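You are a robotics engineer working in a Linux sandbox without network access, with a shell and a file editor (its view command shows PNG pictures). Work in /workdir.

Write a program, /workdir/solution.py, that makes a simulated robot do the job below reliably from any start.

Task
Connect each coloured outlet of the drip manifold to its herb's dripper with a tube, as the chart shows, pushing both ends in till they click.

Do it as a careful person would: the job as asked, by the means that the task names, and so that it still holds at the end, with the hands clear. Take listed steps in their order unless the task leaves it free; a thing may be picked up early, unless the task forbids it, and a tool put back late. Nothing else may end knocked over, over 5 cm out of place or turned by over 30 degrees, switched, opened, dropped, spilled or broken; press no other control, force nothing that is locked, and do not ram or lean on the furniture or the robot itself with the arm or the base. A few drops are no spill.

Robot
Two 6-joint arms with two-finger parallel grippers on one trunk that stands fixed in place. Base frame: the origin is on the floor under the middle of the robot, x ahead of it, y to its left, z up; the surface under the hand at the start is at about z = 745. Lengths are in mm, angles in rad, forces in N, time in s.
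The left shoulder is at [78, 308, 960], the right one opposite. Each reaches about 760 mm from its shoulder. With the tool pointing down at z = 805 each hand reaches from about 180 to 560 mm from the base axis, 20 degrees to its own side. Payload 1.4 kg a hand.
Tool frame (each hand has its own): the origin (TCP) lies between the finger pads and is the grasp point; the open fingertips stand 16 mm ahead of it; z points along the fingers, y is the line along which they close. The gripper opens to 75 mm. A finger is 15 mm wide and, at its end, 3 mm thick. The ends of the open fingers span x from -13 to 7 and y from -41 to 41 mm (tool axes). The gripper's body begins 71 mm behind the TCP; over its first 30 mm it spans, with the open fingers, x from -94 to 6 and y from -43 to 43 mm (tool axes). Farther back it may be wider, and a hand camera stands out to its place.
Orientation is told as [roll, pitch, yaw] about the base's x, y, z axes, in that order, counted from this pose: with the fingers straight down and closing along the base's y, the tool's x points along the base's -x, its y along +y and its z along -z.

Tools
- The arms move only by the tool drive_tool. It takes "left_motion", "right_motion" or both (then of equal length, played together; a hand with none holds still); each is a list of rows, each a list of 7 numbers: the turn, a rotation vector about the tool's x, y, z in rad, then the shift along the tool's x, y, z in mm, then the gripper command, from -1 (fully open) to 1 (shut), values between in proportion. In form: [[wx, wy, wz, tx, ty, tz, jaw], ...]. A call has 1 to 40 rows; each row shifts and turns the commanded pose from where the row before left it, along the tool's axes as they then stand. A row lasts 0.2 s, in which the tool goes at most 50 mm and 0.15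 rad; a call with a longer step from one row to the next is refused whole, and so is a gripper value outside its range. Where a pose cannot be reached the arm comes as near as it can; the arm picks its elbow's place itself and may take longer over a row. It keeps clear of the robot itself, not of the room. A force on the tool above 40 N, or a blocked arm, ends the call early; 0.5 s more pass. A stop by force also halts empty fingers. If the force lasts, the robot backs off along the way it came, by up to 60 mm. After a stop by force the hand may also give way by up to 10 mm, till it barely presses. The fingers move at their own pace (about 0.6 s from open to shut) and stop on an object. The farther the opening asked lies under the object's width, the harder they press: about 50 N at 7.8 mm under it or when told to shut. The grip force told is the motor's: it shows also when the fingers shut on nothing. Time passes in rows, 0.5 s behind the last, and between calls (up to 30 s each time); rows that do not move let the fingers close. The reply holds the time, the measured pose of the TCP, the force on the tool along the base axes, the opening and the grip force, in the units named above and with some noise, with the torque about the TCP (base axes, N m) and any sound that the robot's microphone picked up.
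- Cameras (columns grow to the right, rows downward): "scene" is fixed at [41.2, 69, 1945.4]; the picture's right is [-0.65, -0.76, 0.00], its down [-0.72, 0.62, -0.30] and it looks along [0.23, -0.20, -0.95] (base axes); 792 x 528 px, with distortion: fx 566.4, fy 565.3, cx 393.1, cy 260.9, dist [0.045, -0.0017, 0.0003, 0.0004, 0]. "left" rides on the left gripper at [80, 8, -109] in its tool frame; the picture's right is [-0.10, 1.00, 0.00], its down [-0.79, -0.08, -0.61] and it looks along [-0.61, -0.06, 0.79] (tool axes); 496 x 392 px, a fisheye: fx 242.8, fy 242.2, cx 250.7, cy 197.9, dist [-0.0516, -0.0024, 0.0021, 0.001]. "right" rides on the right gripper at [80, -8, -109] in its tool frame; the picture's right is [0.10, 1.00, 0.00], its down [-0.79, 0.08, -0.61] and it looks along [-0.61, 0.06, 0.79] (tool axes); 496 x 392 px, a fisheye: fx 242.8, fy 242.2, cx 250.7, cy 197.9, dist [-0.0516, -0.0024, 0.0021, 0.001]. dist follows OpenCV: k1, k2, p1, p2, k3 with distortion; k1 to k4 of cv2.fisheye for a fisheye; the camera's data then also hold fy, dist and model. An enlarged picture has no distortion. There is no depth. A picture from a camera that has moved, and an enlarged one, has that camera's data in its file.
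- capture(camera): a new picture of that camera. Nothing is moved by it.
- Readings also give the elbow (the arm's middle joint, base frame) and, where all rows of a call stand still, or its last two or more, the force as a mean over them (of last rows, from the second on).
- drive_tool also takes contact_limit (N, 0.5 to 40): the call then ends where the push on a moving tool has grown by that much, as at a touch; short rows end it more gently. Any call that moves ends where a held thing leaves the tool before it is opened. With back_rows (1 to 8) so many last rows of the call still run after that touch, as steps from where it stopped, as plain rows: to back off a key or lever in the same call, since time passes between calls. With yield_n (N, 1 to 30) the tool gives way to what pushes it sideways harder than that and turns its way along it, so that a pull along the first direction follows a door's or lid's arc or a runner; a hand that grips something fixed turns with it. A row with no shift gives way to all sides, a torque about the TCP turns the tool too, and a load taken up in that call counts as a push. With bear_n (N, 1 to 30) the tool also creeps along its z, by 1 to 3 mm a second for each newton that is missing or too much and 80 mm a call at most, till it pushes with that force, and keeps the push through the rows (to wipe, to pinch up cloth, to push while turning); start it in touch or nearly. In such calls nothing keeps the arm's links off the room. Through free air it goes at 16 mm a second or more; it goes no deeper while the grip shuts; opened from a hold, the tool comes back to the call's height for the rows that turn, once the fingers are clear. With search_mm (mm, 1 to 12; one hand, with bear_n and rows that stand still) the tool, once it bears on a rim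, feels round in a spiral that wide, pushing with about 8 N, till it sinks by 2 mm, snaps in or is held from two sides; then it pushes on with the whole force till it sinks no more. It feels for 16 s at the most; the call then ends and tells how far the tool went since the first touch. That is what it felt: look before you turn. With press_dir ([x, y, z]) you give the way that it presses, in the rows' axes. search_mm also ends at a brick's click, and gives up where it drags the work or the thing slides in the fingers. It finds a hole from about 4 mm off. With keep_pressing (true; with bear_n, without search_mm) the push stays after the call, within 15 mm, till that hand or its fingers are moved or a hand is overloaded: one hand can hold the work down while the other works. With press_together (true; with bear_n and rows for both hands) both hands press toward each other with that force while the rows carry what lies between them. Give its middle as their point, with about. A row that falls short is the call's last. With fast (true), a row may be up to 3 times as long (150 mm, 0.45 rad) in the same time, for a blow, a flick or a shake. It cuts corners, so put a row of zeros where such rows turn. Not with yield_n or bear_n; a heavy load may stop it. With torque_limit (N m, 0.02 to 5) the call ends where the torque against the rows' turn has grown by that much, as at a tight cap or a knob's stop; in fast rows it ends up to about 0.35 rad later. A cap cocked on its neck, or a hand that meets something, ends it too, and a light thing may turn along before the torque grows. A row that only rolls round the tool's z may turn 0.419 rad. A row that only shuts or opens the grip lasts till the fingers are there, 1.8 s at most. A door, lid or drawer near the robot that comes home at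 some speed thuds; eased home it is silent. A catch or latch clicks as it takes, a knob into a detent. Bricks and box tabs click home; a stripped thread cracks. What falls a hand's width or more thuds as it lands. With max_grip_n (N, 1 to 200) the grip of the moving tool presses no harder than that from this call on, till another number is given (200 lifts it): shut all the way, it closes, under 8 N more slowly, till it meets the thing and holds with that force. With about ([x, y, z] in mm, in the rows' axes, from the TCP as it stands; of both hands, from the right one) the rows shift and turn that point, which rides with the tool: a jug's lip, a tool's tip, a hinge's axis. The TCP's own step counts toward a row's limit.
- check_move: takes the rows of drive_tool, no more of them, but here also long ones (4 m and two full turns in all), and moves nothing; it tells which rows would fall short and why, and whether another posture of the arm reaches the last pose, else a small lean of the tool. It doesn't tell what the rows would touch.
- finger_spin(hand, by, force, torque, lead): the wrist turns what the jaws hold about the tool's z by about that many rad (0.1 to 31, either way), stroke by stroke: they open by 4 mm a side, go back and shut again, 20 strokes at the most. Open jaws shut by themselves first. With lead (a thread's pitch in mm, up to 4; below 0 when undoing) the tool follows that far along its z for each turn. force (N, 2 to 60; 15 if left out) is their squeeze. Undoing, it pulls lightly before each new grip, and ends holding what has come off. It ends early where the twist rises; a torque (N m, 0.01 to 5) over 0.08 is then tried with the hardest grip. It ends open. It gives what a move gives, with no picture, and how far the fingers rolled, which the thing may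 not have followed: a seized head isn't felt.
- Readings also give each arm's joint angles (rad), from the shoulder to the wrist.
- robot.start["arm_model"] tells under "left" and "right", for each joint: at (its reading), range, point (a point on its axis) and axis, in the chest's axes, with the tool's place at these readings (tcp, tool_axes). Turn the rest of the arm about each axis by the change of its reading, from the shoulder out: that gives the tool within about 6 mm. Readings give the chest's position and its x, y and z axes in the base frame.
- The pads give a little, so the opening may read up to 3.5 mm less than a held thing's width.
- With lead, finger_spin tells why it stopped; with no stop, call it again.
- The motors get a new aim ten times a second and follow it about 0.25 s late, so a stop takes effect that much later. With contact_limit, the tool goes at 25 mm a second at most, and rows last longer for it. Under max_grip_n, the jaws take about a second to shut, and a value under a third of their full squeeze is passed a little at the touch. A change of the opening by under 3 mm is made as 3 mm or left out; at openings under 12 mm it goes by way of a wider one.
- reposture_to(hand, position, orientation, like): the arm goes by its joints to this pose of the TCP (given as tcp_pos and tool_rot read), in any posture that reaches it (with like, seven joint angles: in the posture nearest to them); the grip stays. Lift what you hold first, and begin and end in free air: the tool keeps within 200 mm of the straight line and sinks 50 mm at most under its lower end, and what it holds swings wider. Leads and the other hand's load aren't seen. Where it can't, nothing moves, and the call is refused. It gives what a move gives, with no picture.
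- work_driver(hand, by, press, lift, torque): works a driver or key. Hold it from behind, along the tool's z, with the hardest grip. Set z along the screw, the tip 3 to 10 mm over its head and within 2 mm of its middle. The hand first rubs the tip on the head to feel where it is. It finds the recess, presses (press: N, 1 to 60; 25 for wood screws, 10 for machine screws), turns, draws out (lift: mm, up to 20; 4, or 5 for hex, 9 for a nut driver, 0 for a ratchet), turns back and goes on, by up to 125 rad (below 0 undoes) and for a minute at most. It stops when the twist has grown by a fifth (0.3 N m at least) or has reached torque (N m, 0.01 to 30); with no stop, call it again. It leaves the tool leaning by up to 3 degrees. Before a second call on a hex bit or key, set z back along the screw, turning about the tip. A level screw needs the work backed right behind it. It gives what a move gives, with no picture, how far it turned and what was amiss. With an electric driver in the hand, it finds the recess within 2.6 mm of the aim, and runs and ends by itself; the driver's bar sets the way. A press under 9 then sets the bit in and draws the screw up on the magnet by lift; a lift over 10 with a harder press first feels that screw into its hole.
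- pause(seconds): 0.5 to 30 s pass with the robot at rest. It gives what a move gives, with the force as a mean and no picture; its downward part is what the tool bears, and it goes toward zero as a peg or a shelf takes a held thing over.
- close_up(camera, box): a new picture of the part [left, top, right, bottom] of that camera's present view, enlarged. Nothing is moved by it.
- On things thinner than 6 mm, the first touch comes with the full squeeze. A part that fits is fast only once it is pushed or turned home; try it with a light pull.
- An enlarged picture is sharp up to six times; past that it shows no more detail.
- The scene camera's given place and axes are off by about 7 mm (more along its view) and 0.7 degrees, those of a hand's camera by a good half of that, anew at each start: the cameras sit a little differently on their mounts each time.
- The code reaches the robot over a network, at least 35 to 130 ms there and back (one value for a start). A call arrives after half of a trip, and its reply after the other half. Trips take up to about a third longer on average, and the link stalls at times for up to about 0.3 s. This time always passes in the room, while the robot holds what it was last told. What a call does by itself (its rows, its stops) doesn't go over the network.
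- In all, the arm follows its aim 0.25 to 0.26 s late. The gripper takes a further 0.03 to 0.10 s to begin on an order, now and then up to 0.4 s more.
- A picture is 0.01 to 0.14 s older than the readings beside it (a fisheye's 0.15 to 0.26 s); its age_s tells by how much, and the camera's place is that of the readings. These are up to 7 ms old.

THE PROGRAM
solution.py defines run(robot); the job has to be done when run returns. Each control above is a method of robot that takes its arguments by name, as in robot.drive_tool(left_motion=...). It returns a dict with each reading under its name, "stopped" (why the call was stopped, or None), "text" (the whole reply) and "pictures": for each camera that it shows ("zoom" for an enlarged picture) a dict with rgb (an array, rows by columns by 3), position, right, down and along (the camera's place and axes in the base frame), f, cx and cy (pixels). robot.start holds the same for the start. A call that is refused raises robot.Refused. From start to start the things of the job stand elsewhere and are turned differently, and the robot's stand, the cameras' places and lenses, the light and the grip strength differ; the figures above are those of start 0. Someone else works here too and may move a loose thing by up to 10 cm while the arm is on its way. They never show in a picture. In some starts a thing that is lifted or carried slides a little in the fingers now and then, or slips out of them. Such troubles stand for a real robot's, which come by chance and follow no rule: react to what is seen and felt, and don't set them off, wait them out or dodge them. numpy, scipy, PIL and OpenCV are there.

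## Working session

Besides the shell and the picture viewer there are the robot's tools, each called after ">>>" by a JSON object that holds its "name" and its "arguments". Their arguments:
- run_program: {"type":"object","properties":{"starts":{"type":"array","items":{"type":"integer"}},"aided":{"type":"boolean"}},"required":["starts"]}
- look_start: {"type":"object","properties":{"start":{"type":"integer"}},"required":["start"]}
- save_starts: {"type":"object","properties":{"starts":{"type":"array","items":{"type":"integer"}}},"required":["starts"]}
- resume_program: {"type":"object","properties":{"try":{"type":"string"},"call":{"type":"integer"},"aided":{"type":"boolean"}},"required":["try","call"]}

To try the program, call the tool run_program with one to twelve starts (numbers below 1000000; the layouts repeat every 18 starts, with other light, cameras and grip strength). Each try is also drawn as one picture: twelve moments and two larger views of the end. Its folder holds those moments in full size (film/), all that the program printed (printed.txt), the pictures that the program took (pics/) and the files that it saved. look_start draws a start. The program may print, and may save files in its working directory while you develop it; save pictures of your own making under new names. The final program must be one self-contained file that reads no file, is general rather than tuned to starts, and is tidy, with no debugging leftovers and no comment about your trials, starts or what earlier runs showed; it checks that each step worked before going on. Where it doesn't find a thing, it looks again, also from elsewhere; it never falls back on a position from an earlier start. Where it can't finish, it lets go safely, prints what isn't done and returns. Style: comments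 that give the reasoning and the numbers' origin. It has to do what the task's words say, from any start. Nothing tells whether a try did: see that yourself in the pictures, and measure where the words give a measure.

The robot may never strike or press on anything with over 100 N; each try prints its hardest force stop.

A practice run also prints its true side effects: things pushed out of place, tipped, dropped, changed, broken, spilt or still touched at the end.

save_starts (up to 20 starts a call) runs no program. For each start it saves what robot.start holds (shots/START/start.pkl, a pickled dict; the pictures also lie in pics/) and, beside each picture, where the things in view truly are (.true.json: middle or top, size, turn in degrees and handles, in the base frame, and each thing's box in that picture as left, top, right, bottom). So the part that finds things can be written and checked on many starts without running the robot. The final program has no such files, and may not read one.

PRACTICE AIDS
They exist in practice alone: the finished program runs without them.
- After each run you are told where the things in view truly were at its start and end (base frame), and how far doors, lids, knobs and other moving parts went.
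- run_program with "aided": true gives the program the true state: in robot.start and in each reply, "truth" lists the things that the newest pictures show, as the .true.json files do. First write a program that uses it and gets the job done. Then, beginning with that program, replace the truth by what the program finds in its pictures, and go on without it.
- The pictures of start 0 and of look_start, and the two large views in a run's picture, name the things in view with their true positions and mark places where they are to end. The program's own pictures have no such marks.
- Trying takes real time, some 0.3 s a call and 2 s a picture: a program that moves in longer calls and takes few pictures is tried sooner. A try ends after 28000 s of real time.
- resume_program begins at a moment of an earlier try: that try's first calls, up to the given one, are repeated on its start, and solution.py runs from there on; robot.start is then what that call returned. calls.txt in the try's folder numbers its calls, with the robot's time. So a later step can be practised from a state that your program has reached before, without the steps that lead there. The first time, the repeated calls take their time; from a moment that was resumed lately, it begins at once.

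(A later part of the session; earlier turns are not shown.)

>>> {"name": "run_program", "arguments": {"starts": [2,6], "aided": true}}

```text
start 2: the program ran to its end; ended at 943 s after 673 calls; force stops 0; side effects: drip tube a on the floor; drip tube b on the floor; drip tube a is still touched; drip tube is still touched; picture: runs/028_start2/film.png
truly, at the start (base frame, mm): drip tube middle [507.0, 332.0, 749.0]; tube connector middle [347.0, 324.0, 752.0], turned -87.0 degrees; tube connector middle [666.0, 340.0, 752.0], turned -87.0 degrees; drip tube middle [506.0, -320.0, 749.0]; tube connector middle [348.0, -294.0, 752.0], turned -99.0 degrees; tube connector middle [664.0, -346.0, 752.0], turned -99.0 degrees; drip tube middle [422.0, 289.0, 749.0]; tube connector middle [262.0, 300.0, 752.0], turned -94.0 degrees; tube connector middle [582.0, 278.0, 752.0], turned -94.0 degrees; drip tube middle [431.0, -286.0, 749.0]; tube connector middle [272.0, -272.0, 752.0], turned -95.0 degrees; tube connector middle [591.0, -299.0, 752.0], turned -95.0 degrees; drip tube middle [433.0, 386.0, 749.0]; tube connector middle [273.0, 392.0, 752.0], turned -93.0 degrees; tube connector middle [593.0, 378.0, 752.0], turned -93.0 degrees; drip tube middle [470.0, -396.0, 749.0]
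truly, at the end (base frame, mm): drip tube middle [506.0, 332.0, 749.0]; tube connector middle [346.0, 325.0, 752.0], turned -88.0 degrees; tube connector middle [666.0, 341.0, 752.0], turned -86.0 degrees; drip tube middle [376.0, 72.0, 854.0]; tube connector middle [435.0, 74.0, 855.0], turned 7.0 degrees; tube connector middle [330.0, 0.0, 807.0], turned 143.0 degrees; drip tube middle [380.0, -7.0, 889.0]; tube connector middle [330.0, -56.0, 807.0], turned -173.0 degrees; tube connector middle [436.0, 0.0, 855.0], turned -149.0 degrees; drip tube middle [144.0, -227.0, 7.0]; drip tube middle [367.0, -24.0, 899.0]; tube connector middle [435.0, -74.0, 855.0], turned 166.0 degrees; tube connector middle [330.0, 56.0, 807.0], turned 39.0 degrees; drip tube middle [470.0, -401.0, 749.0]; tube connector middle [311.0, -413.0, 752.0], turned -82.0 degrees; tube connector middle [630.0, -406.0, 752.0], turned -93.0 degrees
TUBE (4, 10) left 4 -95 35 68.7
  lay az -95 yaw -95 slant 20 lay yaw -95
  plugged 4 n=71
 E2 right 77 landed 257 -93 53 -93 cost 0.3039814857411497
  bring yaw 129 slant 20 need 187 [0. 0. 0.]
  plugged 10 n=121
TUBE (3, 9) right 3 105 124 201.7
  lay az 105 yaw 95 slant 20 lay yaw 105
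  plugged 3 n=165
 E2 left 199 landed 53 -11 90 -90 cost inf
RELAY right (np.float64(3.3754349321832717), 9, np.float64(2.530727415391778)) 199
  lay az 145 yaw 105 slant 20 lay yaw 105
TROUBLE a pose is out of reach 212
TUBE (3, 9) right 9 145 246 402.5
  lay az 145 yaw 105 slant 20 lay yaw 105
  plugged 9 n=314
 E2 left 330 landed 251 107 68 102 cost 2.299340236046935
  bring yaw 46 slant 8 need 106 [ 0. 45. 10.]
  plugged 3 n=385
TUBE (2, 11) left 11 -110 388 591.3
  lay az -110 yaw -110 slant 20 lay yaw -110
  plugged 11 n=441
  AGAIN the arm fell short 442
TROUBLE the arm fell short 443
 E2 right 450 landed 160 -113 16 149 cost 1.4419182371574832
TROUBLE the connector is not where it was seen 452
 E2 right 458 landed 228 -117 42 -125 cost 1.0543965069771808
  bring yaw -40 slant 20 need 139 [-31.8  31.8  10. ]
  plugged 2 n=496
TUBE (0, 8) left 8 70 499 743.0
  lay az 70 yaw 50 slant 20 lay yaw 70
  AGAIN the spigot does not find the hole 577
  lay az 70 yaw 90 slant 8 lay yaw 70
  AGAIN the spigot does not find the hole 624
  lay az 70 yaw 20 slant 20 lay yaw 70
  AGAIN the spigot does not find the hole 671
TROUBLE the spigot does not find the hole 672

start 6: the program ran to its end; ended at 1199 s after 719 calls; force stops 0; side effects: drip tube a is still touched; drip tube is still touched; picture: runs/028_start6/film.png
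truly, at the start (base frame, mm): drip tube middle [478.0, 364.0, 749.0]; tube connector middle [318.0, 360.0, 752.0], turned -89.0 degrees; tube connector middle [638.0, 367.0, 752.0], turned -89.0 degrees; drip tube middle [556.0, -234.0, 749.0]; tube connector middle [396.0, -226.0, 752.0], turned -94.0 degrees; tube connector middle [716.0, -240.0, 752.0], turned -93.0 degrees; drip tube middle [465.0, 410.0, 749.0]; tube connector middle [305.0, 415.0, 752.0], turned -92.0 degrees; tube connector middle [625.0, 407.0, 752.0], turned -92.0 degrees; drip tube middle [562.0, -324.0, 749.0]; tube connector middle [402.0, -322.0, 752.0], turned -91.0 degrees; tube connector middle [723.0, -326.0, 752.0], turned -91.0 degrees; drip tube middle [525.0, 428.0, 749.0]; tube connector middle [365.0, 424.0, 752.0], turned -90.0 degrees; tube connector middle [685.0, 430.0, 752.0], turned -89.0 degrees; drip tube middle [518.0, -387.0, 749.0]
truly, at the end (base frame, mm): drip tube middle [426.0, 28.0, 897.0]; tube connector middle [379.0, -6.0, 807.0], turned 18.0 degrees; tube connector middle [486.0, 50.0, 855.0], turned -126.0 degrees; drip tube middle [556.0, -234.0, 749.0]; tube connector middle [396.0, -226.0, 752.0], turned -94.0 degrees; tube connector middle [716.0, -240.0, 752.0], turned -93.0 degrees; drip tube middle [465.0, 410.0, 749.0]; tube connector middle [305.0, 415.0, 752.0], turned -92.0 degrees; tube connector middle [625.0, 407.0, 752.0], turned -92.0 degrees; drip tube middle [396.0, 157.0, 790.0]; tube connector middle [379.0, 50.0, 808.0], turned -62.0 degrees; tube connector middle [438.0, 301.0, 752.0], turned -18.0 degrees; drip tube middle [525.0, 428.0, 749.0]; tube connector middle [365.0, 424.0, 752.0], turned -90.0 degrees; tube connector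 middle [685.0, 430.0, 752.0], turned -89.0 degrees; tube connector middle [361.0, -409.0, 752.0], turned -86.0 degrees
TUBE (4, 10) left 10 -140 32 69.3
  lay az -140 yaw -120 slant 20 lay yaw -127
  plugged 10 n=68
 E2 left 75 landed 216 -128 34 -127 cost inf
RELAY left (np.float64(2.0191950176079247), 4, np.float64(-1.7453292519943295)) 75
  lay az -100 yaw -100 slant 20 lay yaw -100
  AGAIN the spigot does not find the hole 142
  lay az -100 yaw -140 slant 20 lay yaw -100
  plugged 4 n=161
 E2 right 169 landed 250 -111 68 -84 cost 2.0241588089223606
  bring yaw 98 slant 32 need 227 [-20. -20.  10.]
TROUBLE a pose is out of reach 181
 E2 right 219 landed 158 -139 57 -59 cost 2.128904387046721
TROUBLE the connector is not where it was seen 227
RELAY left (np.float64(3.0119839159275568), 4, np.float64(-1.4835298641951802)) 259
  lay az -85 yaw -65 slant 20 lay yaw -85
  plugged 4 n=288
 E2 left 311 landed 186 -71 52 1 cost inf
RELAY right (np.float64(2.797826218822509), 4, np.float64(1.8325957145940461)) 311
  lay az 105 yaw 105 slant 20 lay yaw 105
  plugged 4 n=340
 E2 left 371 landed 209 113 75 -172 cost 0.8966526879902095
  bring yaw -102 slant 20 need 144 [0. 0. 0.]
  plugged 10 n=422
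TUBE (3, 9) right 3 105 425 742.3
  lay az 105 yaw 95 slant 20 lay yaw 102
  AGAIN the spigot does not find the hole 498
  lay az 105 yaw 65 slant 20 lay yaw 105
  AGAIN the spigot does not find the hole 557
  lay az 105 yaw 105 slant 8 lay yaw 105
  AGAIN the spigot does not find the hole 614
TROUBLE the spigot does not find the hole 615
TUBE (3, 9) right 3 105 634 1081.4
  lay az 105 yaw 105 slant 8 lay yaw 105
  AGAIN a pose is out of reach 714
TROUBLE the connector has slid in the fingers 718
```

```bash
cd /workdir; ls runs/028_start2 runs/028_start6 | head -30; grep -v "socket q\|pivot push" runs/028_start2/dbg.txt | cut -c1-170 | awk '/TUBE \(3, 9\) right 3/{f=1} f' | head -60
```

```text
runs/028_start2:
calls.txt
dbg.txt
film
film.png
log.pkl
notes.pkl
pics
printed.txt
solution.py

runs/028_start6:
calls.txt
dbg.txt
film
film.png
log.pkl
notes.pkl
pics
printed.txt
solution.py
TUBE (3, 9) right 3 105 124 201.7
  grasp [ 0.  0. 76.] 23.0
  rest q 1.08 tilt 92 az 178 [ -60.7 -272.     4.9] ([272.0, -271.0, 752.0], -92.0, 90)
  grasp [ 0.  0. 84.] 23.0
  rest q 0.94 tilt 91 az 179 [ -58.6 -270.4    3.9] ([272.0, -271.0, 752.0], -92.0, 90)
  rest q 0.85 tilt 90 az 179 [ -57.6 -270.5    2.9] ([272.0, -271.0, 752.0], -92.0, 90)
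  miss -1.1 [-1.1 -0.5 -0. ] [-1.7 -0.1  2.8]
  held slant 83.2 lat -0.1 face [14.5  1.1 12.8] over 15.9 q 0.82 tilt 90.1 w 12.6 ([273.0, -270.0, 787.0], -92.0, 90)
  lay az 105 yaw 95 slant 20 lay yaw 105
     # 137 ['heard=thud']
  held slant 84.8 lat 0.0 face [14.5  1.9 12.9] over 15.9 q 0.91 tilt 41.4 w 12.6 ([328.0, 28.0, 826.0], 2.0, 41)
  held slant 22.9 lat 0.1 face [ 6.1  2.1 24.8] over 18.2 q 0.87 tilt 21.8 w 12.6 ([327.0, 9.0, 821.0], -4.0, 21)
  held slant 25.1 lat -0.4 face [ 6.1  1.5 24.6] over 18.0 q 0.72 tilt 2.1 w 12.6 ([331.0, -2.0, 825.0], -5.0, 1)
  held slant 25.2 lat 0.2 face [ 5.9  1.7 24.8] over 18.1 q 0.68 tilt 0.9 w 12.6 ([327.0, -1.0, 817.0], -5.0, 1)
  held slant 25.0 lat 0.1 face [ 5.8  1.5 25.2] over 18.5 q 0.76 tilt 0.5 w 12.6 ([331.0, 2.0, 817.0], -5.0, 2)
  stirred
  held slant 25.4 lat 0.0 face [ 5.8  1.7 25. ] over 18.3 q 0.77 tilt 0.5 w 12.6 ([330.0, 0.0, 813.0], -5.0, 1)
  press 15.0 [ 0.7  0.5 12.3] ([330.0, -1.0, 811.0], -5.0, 2)
     # 163 ['heard=snap']
  press 22.0 [-1.   1.5 19.3] ([330.0, -1.0, 807.0], -4.0, 2)
  held slant 23.7 lat 0.5 face [ 5.7  2.3 24.4] over 17.8 q 0.73 tilt 1.5 w 12.6 ([330.0, 0.0, 807.0], -5.0, 1)
  plugged 3 n=165
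  candidates [(6.6, 6, 327, 6), (3.1, 51, -11, 6)]
  candidates [(6.6, 7, 327, 6), (3.1, 51, -11, 6)]
  candidates [(6.6, 7, 327, 6), (3.1, 51, -11, 6), (6.6, 6, 325, 6)]
  candidates [(6.6, 7, 327, 6), (3.1, 51, -11, 6), (6.6, 6, 325, 6), (6.4, 6, 326, 6), (8.9, -68, 395, 6)]
  candidates [(6.6, 7, 327, 6), (3.1, 51, -11, 6), (6.6, 7, 325, 6), (6.4, 7, 326, 6), (8.9, -68, 395, 6), (5.5, 6, -295, 6), (3.7, 51, -6, 6)]
  candidates [(6.6, 7, 327, 6), (3.1, 51, -11, 6), (6.6, 7, 326, 6), (6.4, 7, 326, 6), (8.9, -68, 395, 6), (5.5, 6, -294, 6), (3.7, 51, -6, 6)]
  candidates [(6.6, 7, 327, 6), (3.1, 51, -11, 6), (6.6, 7, 326, 6), (6.4, 7, 326, 6), (8.9, -68, 395, 6), (5.5, 6, -294, 6), (3.7, 51, -5, 6), (5.3, 1, -292, 6), (3.3, 4
 E2 left 199 landed 53 -11 90 -90 cost inf
RELAY right (np.float64(3.3754349321832717), 9, np.float64(2.530727415391778)) 199
  rest q 0.75 tilt 4 az -13 [-1.8  3.1 67.2] ([330.0, 0.0, 807.0], -5.0, 1)
  rest q 0.75 tilt 5 az -16 [-2.4  3.2 65.6] ([330.0, 0.0, 807.0], -5.0, 1)
  rest q 0.75 tilt 5 az -18 [-0.8  2.4 63.7] ([330.0, 0.0, 807.0], -5.0, 1)
     # 210 ['heard=pop']
  held slant 19.7 lat 0.2 face [ 3.4  0.8 25.6] over 18.1 q 0.86 tilt 0.7 w 12.6 ([330.0, -1.0, 841.0], -4.0, 1)
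  lay az 145 yaw 105 slant 20 lay yaw 105
TROUBLE a pose is out of reach 212
     # 219 ['heard=thud, thud']
loose [(5, 325, 6, 5), (-69, 395, 6, -2), (-21, 494, 6, -6), (-30, -416, 6, 9), (0, -292, 6, -8)]
loose [(5, 325, 6, 5), (-69, 395, 6, -2), (-22, 494, 6, -6), (-30, -416, 6, 9), (0, -292, 6, -8)]
TUBE (3, 9) right 9 145 246 402.5
  grasp [-15.   0.  84.] 23.0
  rest q 1.09 tilt 91 az 173 [  11.  -292.3    6. ] ([342.0, -293.0, 752.0], -99.0, 90)
  grasp [-15.   0.  92.] 23.0
  rest q 1.08 tilt 91 az 173 [  11.6 -292.1    6.2] ([342.0, -293.0, 752.0], -99.0, 90)
  rest q 0.99 tilt 91 az 173 [  12.3 -292.5    5.9] ([342.0, -293.0, 752.0], -99.0, 90)
  miss 0.6 [ 0.6  0.6 -0.2] [ 0.  -0.5  2.5]
  held slant 91.7 lat 0.2 face [15.8  0.9 12. ] over 16.7 q 0.76 tilt 91.0 w 12.2 ([341.0, -291.0, 787.0], -99.0, 90)
  lay az 145 yaw 105 slant 20 lay yaw 105
  held slant 92.7 lat 0.3 face [15.2  1.7 12.8] over 15.9 q 0.69 tilt 53.9 w 12.2 ([427.0, 105.0, 870.0], 5.0, 53)
  held slant 36.1 lat 0.5 face [ 9.4  1.8 23.8] over 18.9 q 0.63 tilt 3.5 w 12.6 ([431.0, 85.0, 867.0], 5.0, 3)
  held slant 25.3 lat 0.0 face [ 7.2  1.  24.8] over 18.7 q 0.63 tilt 1.1 w 12.6 ([431.0, 87.0, 872.0], 6.0, 1)
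  held slant 28.1 lat 0.4 face [ 6.7  1.4 25.7] over 19.3 q 0.74 tilt 2.9 w 12.6 ([431.0, 80.0, 865.0], 6.0, 2)
  held slant 30.0 lat 1.1 face [ 8.3  1.7 23.4] over 18.0 q 0.71 tilt 2.2 w 12.6 ([435.0, 74.0, 863.0], 6.0, 1)
  held slant 29.1 lat 0.3 face [ 7.8  1.3 24.6] over 18.8 q 0.75 tilt 1.8 w 12.6 ([434.0, 78.0, 865.0], 6.0, 3)
  stirred
  held slant 30.0 lat 0.8 face [ 8.4  1.5 23.3] over 18.0 q 0.70 tilt 0.7 w 12.6 ([434.0, 76.0, 865.0], 6.0, 2)
  held slant 28.2 lat 0.1 face [ 6.8  1.8 25.9] over 19.5 q 0.75 tilt 2.0 w 12.6 ([434.0, 77.0, 865.0], 6.0, 3)
  stirred
```

View /workdir/runs/028_start2/film.png

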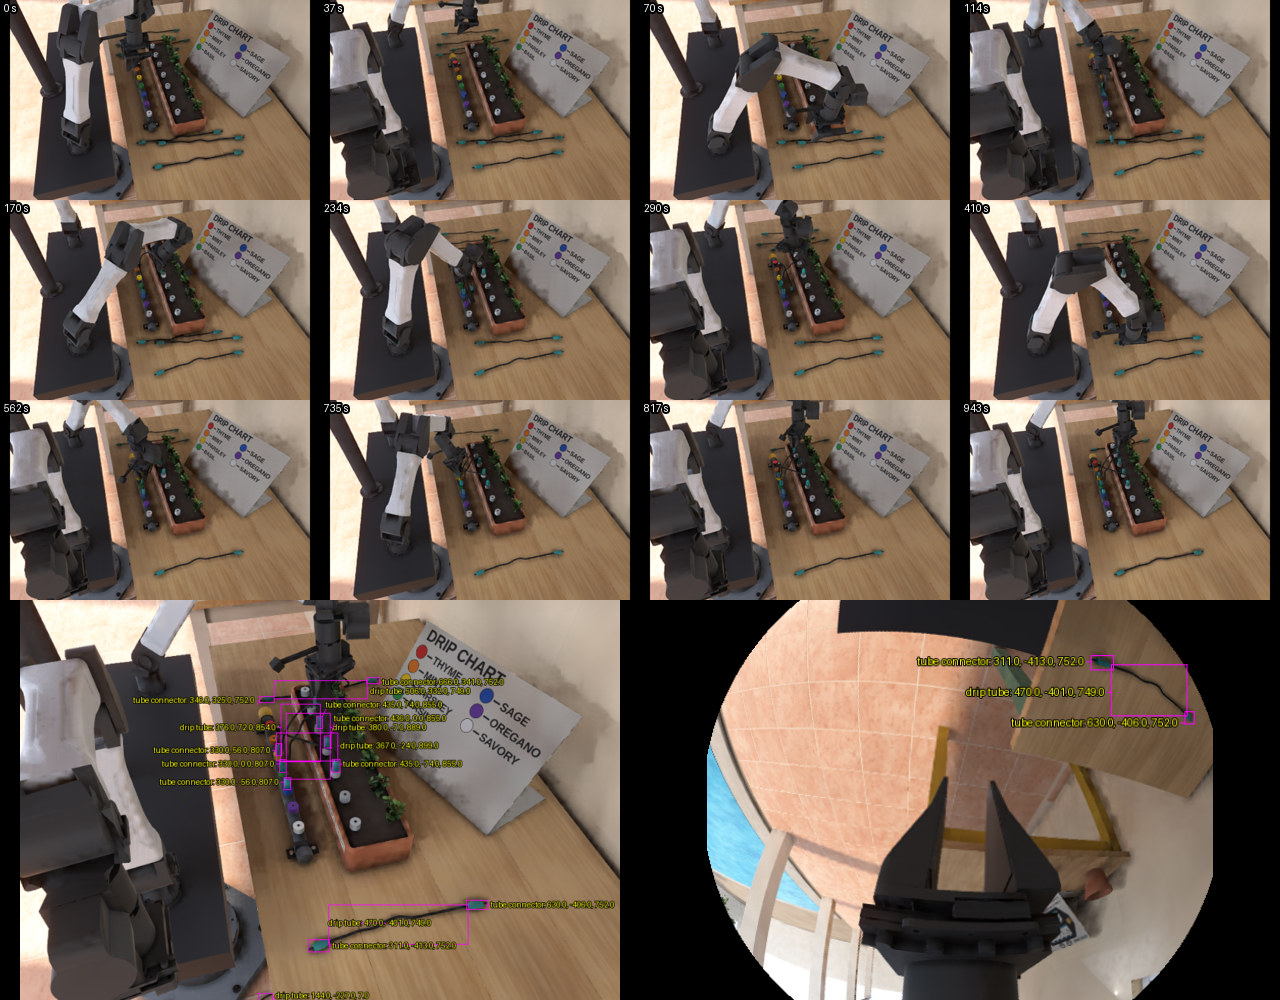

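```bash
cd /workdir; ls; wc -l src/*; cat src/a_geom.py src/b_cam.py
```

```text
__pycache__
dev.py
exp.py
mk.sh
mont.py
old
pics
runs
shots
sn.py
sn2.py
solution.py
src
start0
t1.py
t10.py
t11.py
t12.py
t13.py
t14.py
t15.py
t16.py
t2.py
t3.py
t4.py
t5.py
t6.py
t7.py
t8.py
t9.py
v
   128 src/a_geom.py
    74 src/b_cam.py
   104 src/c_fit.py
   140 src/d_rig.py
   292 src/e_conn.py
   245 src/f_arm.py
   110 src/g_room.py
   236 src/h_plan.py
   344 src/i_steps.py
   253 src/k_job.py
    38 src/z_dbg.py
  1964 total
import functools
import itertools

import cv2
import numpy as np
from PIL import Image, ImageDraw, ImageFont
from scipy.optimize import linear_sum_assignment
from scipy.spatial.transform import Rotation

EX, EY, UP = np.eye(3)
DEG = np.pi / 180
HANDS = ('left', 'right')


# ---------------------------------------------------------------- geometry

def unit(v):
    v = np.asarray(v, float)
    return v / (np.linalg.norm(v, axis=-1, keepdims=True) + 1e-12)


def norm(v):
    return float(np.linalg.norm(v))


def cross(a, b):
    """Cross product of two plain vectors (numpy's own is slow for these)."""
    return np.array([a[1] * b[2] - a[2] * b[1], a[2] * b[0] - a[0] * b[2], a[0] * b[1] - a[1] * b[0]])


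def rot(v):
    """Rotation matrix of a rotation vector."""
    angle = norm(v)
    x, y, z = np.asarray(v, float) / (angle + 1e-15)
    k = np.array([[0, -z, y], [z, 0, -x], [-y, x, 0]])
    return np.eye(3) + np.sin(angle) * k + (1 - np.cos(angle)) * k @ k


def rotvec(R):
    return Rotation.from_matrix(R).as_rotvec()


def angle_between(a, b):
    return float(np.arctan2(norm(cross(a, b)), np.dot(a, b)))


def turn_onto(a, b):
    """The least rotation that takes direction a to direction b."""
    return rot(unit(cross(a, b)) * angle_between(a, b))


def heading(azimuth):
    return np.array([np.cos(azimuth), np.sin(azimuth), 0.])


def azimuth_of(v):
    return float(np.arctan2(v[1], v[0]))


def wrap(angle):
    return (angle + np.pi) % (2 * np.pi) - np.pi


def tool_axes(yaw, lean=0.):
    """Tool pointing down with its camera behind the heading yaw; lean swings the fingertips toward that heading."""
    return rot(UP * yaw) @ rot(-EY * lean) @ np.diag([-1., 1., -1.])


# ---------------------------------------------------------------- arm kinematics

JOINTS = [0, 1, 3, 4, 5, 6]                  # the third of the seven readings is a joint that this arm lacks
WRIST = np.array([-44., 0., -166.5])         # where the last two axes meet, in tool axes (from arm_model)
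SHOULDER_OUT, UPPER_ARM, FOREARM, FOREARM_RISE, WRIST_LINK = 20., 264., 245., 60., 73.7   # from arm_model


class Kinematics:
    """One arm: base turn, three parallel pitch joints, wrist swing and wrist roll."""

    def __init__(self, start, hand):
        model = start['arm_model'][hand]
        self.base = np.array(start['chest position']) + [*model['point'][0][:2], model['point'][1][2]]
        self.side = -np.sign(model['axis'][0][2])          # the two arms are mirror images
        self.low, self.high = np.array(model['range'])[JOINTS].T

    def chain(self, q):
        """TCP, tool axes, and a point on each joint's axis with that axis."""
        out = heading(-self.side * q[0])
        across = cross(UP, out)
        link = lambda a: np.sin(a) * out + np.cos(a) * UP
        shoulder = self.base + SHOULDER_OUT * out
        elbow = shoulder + UPPER_ARM * link(q[1])
        pitch = elbow + FOREARM * link(q[1] + q[2]) + FOREARM_RISE * link(q[1] + q[2] - np.pi / 2)
        last, swing = link(q[1] + q[2] + q[3]), link(q[1] + q[2] + q[3] - np.pi / 2)
        wrist = pitch + WRIST_LINK * last
        z = rot(swing * self.side * (q[4] - np.pi / 2)) @ last
        x = rot(-z * self.side * q[5]) @ -swing
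        R = np.stack([x, cross(z, x), z], 1)
        points = np.array([self.base, shoulder, elbow, pitch, wrist, wrist])
        axes = np.array([-self.side * UP, across, across, across, self.side * swing, -self.side * z])
        return wrist - R @ WRIST, R, points, axes

    def pose(self, q):
        return self.chain(q)[:2]

    def joints(self, p, R):
        """Joint angles for a tool pose, elbow up; None if it is too far away."""
        wrist = p + R @ WRIST - self.base
        azimuth = azimuth_of(wrist)
        out = heading(azimuth)
        x, z = R[:, 0], R[:, 2]
        total = np.arctan2(z @ out, z[2]) % (2 * np.pi)
        last = np.sin(total) * out + np.cos(total) * UP
        swing = -np.cos(total) * out + np.sin(total) * UP
        pitch = wrist - WRIST_LINK * last - SHOULDER_OUT * out
        reach, fore = norm(pitch), np.hypot(FOREARM, FOREARM_RISE)
        bend = (reach ** 2 - UPPER_ARM ** 2 - fore ** 2) / (2 * UPPER_ARM * fore)
        if abs(bend) >= 1:
            return None
        bend = np.arccos(bend)
        shoulder = np.arctan2(pitch @ out, pitch[2]) - np.arctan2(fore * np.sin(bend), UPPER_ARM + fore * np.cos(bend))
        elbow = bend + np.arctan2(FOREARM_RISE, FOREARM)
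        return np.array([-self.side * azimuth, shoulder, elbow, total - shoulder - elbow,
                         np.pi / 2 + self.side * np.arctan2(cross(last, z) @ swing, last @ z),
                         -self.side * np.arctan2(cross(-swing, x) @ z, -swing @ x)])

    def margin(self, q):
        """How far (rad) the nearest joint stays from its limit; a nearly straight elbow counts as a limit."""
        return float(min(np.min(q - self.low), np.min(self.high - q), q[2] - 0.5))


# ---------------------------------------------------------------- pictures

class View:
    """A picture with its camera's place, axes and lens."""

    def __init__(self, picture):
        self.rgb = np.ascontiguousarray(picture['rgb'])
        self.position = np.array(picture['position'], float)
        u, _, vt = np.linalg.svd(np.stack([picture[k] for k in ('right', 'down', 'along')], 1))
        self.axes = u @ vt
        self.focal = np.array([picture['f'], picture.get('fy', picture['f'])], float)
        self.centre = np.array([picture['cx'], picture['cy']], float)
        self.dist = np.array(picture['dist'], float) if 'dist' in picture else None
        self.fisheye = picture.get('model') == 'fisheye'
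        self.size = np.array(self.rgb.shape[1::-1])
        self.soft = cv2.GaussianBlur(self.rgb.astype(np.float32), (0, 0), 0.7)

    def project(self, points):
        local = (np.asarray(points, float) - self.position) @ self.axes
        xy, z, d = local[..., :2], local[..., 2:], self.dist
        if self.fisheye:
            r = np.linalg.norm(xy, axis=-1, keepdims=True) + 1e-9
            t = np.minimum(np.arctan2(r, z), 1.6)
            xy = xy / r * t * (1 + t ** 2 * (d[0] + t ** 2 * (d[1] + t ** 2 * (d[2] + t ** 2 * d[3]))))
        else:
            xy = xy / np.maximum(z, 1.)
            if d is not None:
                r2 = np.minimum((xy ** 2).sum(-1, keepdims=True), 2.)
                xy = xy * (1 + r2 * (d[0] + r2 * d[1]) + 2 * (xy @ d[[3, 2]])[..., None]) + r2 * d[[3, 2]]
        return xy * self.focal + self.centre

    def rays(self, pixels):
        xy = (np.atleast_2d(pixels) - self.centre) / self.focal
        if self.dist is not None:
            undo = cv2.fisheye.undistortPoints if self.fisheye else cv2.undistortPoints
            xy = undo(xy[:, None], np.eye(3), self.dist).reshape(-1, 2)
        return unit(np.c_[xy, np.ones(len(xy))] @ self.axes.T)

    def on_level(self, pixels, z):
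        """Where the rays of these pixels meet the level plane at height z."""
        rays = self.rays(pixels)
        return self.position + rays * (z - self.position[2]) / np.minimum(rays[:, 2:], -1e-3)

    def shows(self, points, border=3):
        """Which points fall inside the picture; a fisheye is black beyond about 63 degrees off its axis."""
        pixels = self.project(points)
        ahead = unit(np.asarray(points, float) - self.position) @ self.axes[:, 2] > np.cos(61 * DEG)
        return ahead & np.all((pixels >= border) & (pixels <= self.size - 1 - border), -1)

    def pixels_per_mm(self, point):
        return self.focal[0] / norm(point - self.position)

    def box_around(self, points, border):
        """A square part of the picture that holds the points with border mm to spare."""
        points = np.atleast_2d(points)
        pixels = self.project(points)
        half = np.ptp(pixels, axis=0).max() / 2 + border * self.pixels_per_mm(points.mean(0))
        half = np.clip(half, self.size[0] / 14, self.size[1] / 2 - 1)      # past six times, zoom shows nothing more
        middle = np.clip((pixels.min(0) + pixels.max(0)) / 2, half, self.size - half)
        return [int(x) for x in (*(middle - half), *(middle + half))]

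    def sample(self, pixels, image=None):
        grid = np.asarray(pixels, np.float32)
        flat = grid if grid.ndim == 3 else grid.reshape(-1, 1, 2)
        out = cv2.remap(self.soft if image is None else image, flat, None, cv2.INTER_LINEAR,
                        borderMode=cv2.BORDER_REPLICATE)
        return out.reshape(grid.shape[:-1] + out.shape[2:])

    def flatten(self, corner, right, down, columns, rows, image=None):
        """A plane seen square-on: right and down are the steps in mm from one pixel to the next."""
        i, j = np.meshgrid(np.arange(columns), np.arange(rows))
        return self.sample(self.project(corner + i[..., None] * right + j[..., None] * down), image)
```

```bash
cd /workdir; cat src/f_arm.py
```

```text
# ---------------------------------------------------------------- calibration

class Calibration:
    """Kalman filter for where the rig stands and for what each arm's readings miss.

    The readings come from the motors, so each joint has an unknown offset, the shoulder sags with reach, and the
    camera sits a little off its mount. Every picture of the rig tells the camera's true pose and so improves these.
    """
    PER_ARM = 13

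    def __init__(self, rig):
        self.state = np.r_[rig.t, azimuth_of(rig.R[:, 0]), np.zeros(2 * self.PER_ARM)]
        # Doubts as the data sheet gives them: scene camera about 20 mm at the table, tool 2 to 6 degrees over six
        # joints, camera mount 4 mm and 0.4 degrees.
        arm = np.r_[[1.6 * DEG] * 6, [3.5] * 3, [0.4 * DEG] * 3, 0.15 * DEG]
        self.cover = np.diag(np.r_[15, 15, 1, 1.5 * DEG, arm, arm] ** 2)

    def own(self, hand):
        first = 4 + self.PER_ARM * HANDS.index(hand)
        return np.arange(first, first + self.PER_ARM)

    def rig(self, state=None):
        state = self.state if state is None else state
        return Pose(state[:3], rot(UP * state[3]))

    def offsets(self, hand, q, state=None):
        own = (self.state if state is None else state)[self.own(hand)]
        reach = UPPER_ARM * np.sin(q[1]) + FOREARM * np.sin(q[1] + q[2])
        return own[:6] + np.eye(6)[1] * (own[12] + 0.1 * DEG) * (reach - 300) / 100

    def camera(self, arm, q, state=None):
        own = (self.state if state is None else state)[self.own(arm.hand)]
        tool = Pose(*arm.kin.pose(q + self.offsets(arm.hand, q, state)))
        return tool @ arm.mount.nudged(own[6:12], arm.mount.t)

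    def mismatch(self, arm, q, seen, state):
        """The nudge about the camera that takes its modelled pose in the rig's frame to the seen one."""
        model = self.rig(state).inverse() @ self.camera(arm, q, state)
        return np.r_[seen.t - model.t, rotvec(seen.R @ model.R.T)]

    def rates(self, arm, q, seen, state):
        now, rates = self.mismatch(arm, q, seen, state), np.zeros((6, len(state)))
        for i in np.r_[0:4, self.own(arm.hand)]:
            rates[:, i] = (now - self.mismatch(arm, q, seen, state + 1e-4 * np.eye(len(state))[i])) / 1e-4
        return now, rates

    def doubt(self, arm):
        """How far off (mm, degrees) the camera's present pose relative to the rig may be."""
        _, rates = self.rates(arm, arm.q, self.rig().inverse() @ self.camera(arm, arm.q), self.state)
        variance = np.diag(rates @ self.cover @ rates.T)
        return np.sqrt(variance[:3].max()) + 1.5, np.sqrt(variance[3:].max()) / DEG + 0.4

    def learn(self, arm, seen, information):
        """Takes in one sighting of the camera's pose in the rig's frame; an implausible one is refused."""
        # Play in the gears leaves about 1 mm and 0.25 degrees that no offset explains.
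        noise = np.linalg.inv(spread(1., 0.25)) + np.linalg.inv(information + spread(30, 10))
        state = self.state
        for _ in range(3):
            miss, rates = self.rates(arm, arm.q, seen, state)
            miss = miss + rates @ (state - self.state)
            weight = np.linalg.inv(rates @ self.cover @ rates.T + noise)
            gain = self.cover @ rates.T @ weight
            state = self.state + gain @ miss
        if miss @ weight @ miss > 40:
            return False
        self.state, self.cover = state, self.cover - gain @ rates @ self.cover
        return True


# ---------------------------------------------------------------- moving an arm

# Both measured from command against reading: how far friction holds a joint behind its command, and the torque
# (N mm) that a joint gives for each radian by which the command leads it.
FRICTION_LAG = np.array([0.1, 0.25, 0.22, 0.18, 0.2, 0.14]) * DEG
STIFFNESS = np.array([80., 80., 80., 12., 10., 10.]) * 1000
JAW_OPEN, JAW_SHUT = -1., 1.
PARKED = np.array([-1.45, -0.25, 1.75, 1.45, np.pi / 2, 0.])      # folded, hand high, turned out to its own side
FINGER_FRONT, FINGER_TIP = 5., 16.5          # the fingers' side toward the camera (x) and their ends (z)


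class Trouble(Exception):
    """A step did not work; the caller decides whether to try again."""


def jaw_for(opening):
    return 1 - 2 * opening / 75


def finger_thickness(z):
    return np.interp(z, [-55, -42, -10, 16], [27, 24, 10, 3])


class Arm:
    """One arm and its camera. Poses given to it and told by it are true ones, by the calibration."""

    def __init__(self, robot, hand):
        self.robot, self.hand, self.kin = robot, hand, Kinematics(robot.start, hand)
        self.calibration, self.jaw, self.droop, self.clicks = None, JAW_OPEN, np.zeros(6), 0
        self.take_readings(robot.start)
        self.aim = self.read
        self.lens = View(robot.start['pictures'][hand])
        self.mount = self.read.inverse() @ Pose(self.lens.position, self.lens.axes)

    def take_readings(self, reply):
        tool = Rotation.from_euler('xyz', reply[self.hand + '_tool_rot']).as_matrix() @ tool_axes(0.)
        self.read = Pose(reply[self.hand + '_tcp_pos'], tool)
        q = self.kin.joints(self.read.t, self.read.R)
        self.q = np.array(reply[self.hand + '_joint angles'])[JOINTS] if q is None else q
        self.width, self.force = reply[self.hand + '_gripper_width'], np.array(reply[self.hand + '_wrist_force'])
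        self.clicks += any(sound in str(reply.get('heard', '')) for sound in ('snap', 'click'))

    @property
    def pose(self):
        return Pose(*self.kin.pose(self.q + self.calibration.offsets(self.hand, self.q)))

    def joints_for(self, pose):
        """The readings at which the tool truly has this pose, or None."""
        q = self.kin.joints(pose.t, pose.R)
        return None if q is None else q - self.calibration.offsets(self.hand, q)

    def margin(self, pose):
        q = self.joints_for(pose)
        return -1. if q is None else self.kin.margin(q)

    def bracing(self, q, force, at):
        """How far each joint's command has to lead so that the point at (tool axes) pushes with this force.

        The wrist is several times softer than the shoulder, so a command that merely lies deeper would push askew.
        """
        tcp, R, points, axes = self.kin.chain(q)
        return (axes * np.cross(tcp + R @ at - points, force)).sum(1) / STIFFNESS

    def give(self, direction, at):
        """How many mm the point at gives way for each newton in this direction."""
        return float(self.bracing(self.q, direction, at) ** 2 @ STIFFNESS)

    def rows(self, path):
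        steps = [a.inverse() @ b for a, b in zip([self.aim] + path, path)]
        return [[float(x) for x in (*rotvec(s.R), *s.t, self.jaw)] for s in steps]

    def drive(self, path, **options):
        """Runs through these commanded poses, or raises Trouble if the arm is stopped or falls short."""
        for first in range(0, len(path), 40):
            part = path[first:first + 40]
            try:
                reply = self.robot.drive_tool(**{self.hand + '_motion': self.rows(part)}, **options)
            except self.robot.Refused as refusal:
                raise Trouble(f'a move was refused: {refusal}')
            self.take_readings(reply)
            if reply['stopped'] or 'out of reach' in reply['text']:      # the robot goes on from where the tool is
                self.aim, self.droop = self.read, np.zeros(6)
                raise Trouble(reply['stopped'] or 'the arm fell short')
            self.aim = part[-1]

    def path_through(self, stations, speed):
        """Commanded poses, at most speed mm apart, with the joints turning evenly from one station to the next."""
        first, path = self.kin.joints(self.aim.t, self.aim.R), []
        first = self.q if first is None else first
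        for last in stations:
            at = lambda s: Pose(*self.kin.pose(first + s * (last - first)))
            probe = [at(s) for s in np.linspace(0, 1, 9)]
            steps = [a.inverse() @ b for a, b in zip(probe, probe[1:])]
            count = int(8.4 * max(max(norm(s.t) / speed, norm(rotvec(s.R)) / 0.14) for s in steps)) + 1
            path += [at(s) for s in np.arange(1, count + 1) / count]
            first = last
        return path + path[-1:]      # the last row lets the arm come to rest

    def move(self, *poses, speed=45., force=None, at=None, free=True):
        """Goes through these poses to the last, where it pushes with force, if that is given.

        Each joint is led by its friction lag. After a move through free air, what it still missed corrects the droop;
        only in part, since every move also has a random error of about 0.8 mm.
        """
        targets = [self.joints_for(pose) for pose in poses]
        if any(q is None or self.kin.margin(q) < 0 for q in targets):
            raise Trouble('a pose is out of reach')
        way = targets[-1] - ([self.q] + targets)[-2]
        lead = np.sign(way) * FRICTION_LAG * (np.abs(way) > 0.06 * DEG)
        if force is not None:
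            lead = lead + self.bracing(targets[-1], force, at)
        self.drive(self.path_through([self.within_limits(q) for q in targets[:-1] + [targets[-1] + lead]], speed))
        if free and force is None:
            self.droop = np.clip(self.droop + 0.4 * (targets[-1] - self.q), -1.5 * DEG, 1.5 * DEG)

    def stir(self, pose, forces, at):
        """Stays in this pose, in touch with something, while the point at pushes with one force after the other."""
        q = self.joints_for(pose)
        self.drive(self.path_through([self.within_limits(q + self.bracing(q, force, at)) for force in forces], 8.))

    def within_limits(self, q):
        return np.clip(q + self.droop, self.kin.low + 0.005, self.kin.high - 0.005)

    def settle(self, pose, within, speed=20.):
        for _ in range(3):
            self.move(pose, speed=speed)
            if norm(self.pose.t - pose.t) < within:
                break

    def grip(self, jaw, **options):
        self.jaw = jaw
        self.drive([self.aim], **options)

    def true_view(self, picture):
        view = View(picture)
        told = Pose(*self.kin.pose(self.q)) @ self.mount
        true = self.calibration.camera(self, self.q) @ told.inverse() @ Pose(view.position, view.axes)
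        view.position, view.axes = true.t, true.R
        return view

    def look(self):
        return self.true_view(self.robot.capture(camera=self.hand)['pictures'][self.hand])

    def look_closely(self, points, border):
        """An enlarged picture of these points with border mm around them."""
        camera = self.calibration.camera(self, self.q)
        self.lens.position, self.lens.axes = camera.t, camera.R
        box = self.lens.box_around(points, border)
        return self.true_view(self.robot.close_up(camera=self.hand, box=box)['pictures']['zoom'])

    def sight_rig(self, view):
        """Finds the rig in this picture and learns from it. Returns the rig's pose in the picture's frame, or None."""
        found = locate_rig(view, self.calibration.rig(), *self.calibration.doubt(self), hidden=self.hides())
        if found is None:
            return None
        rig, _, information = found
        seen = rig.inverse() @ Pose(view.position, view.axes)
        if not self.calibration.learn(self, seen, information):
            return None
        camera = self.calibration.camera(self, self.q)
        view.position, view.axes = camera.t, camera.R
        return camera @ seen.inverse()

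    def hides(self):
        """A test of which points this hand's own fingers or body hide from its camera."""
        to_tool, half = self.pose.inverse(), self.width / 2

        def hidden(view, points):
            eye = to_tool(view.position)
            rays = to_tool(points) - eye
            share = (FINGER_FRONT - eye[0]) / np.minimum(rays[..., 0], -1e-6)      # where a ray passes the fingers
            y, z = np.abs(eye[1] + share * rays[..., 1]), eye[2] + share * rays[..., 2]
            return (z < -55) | ((z < FINGER_TIP) & (y > half - 0.5) & (y < half + finger_thickness(z)))
        return hidden
```

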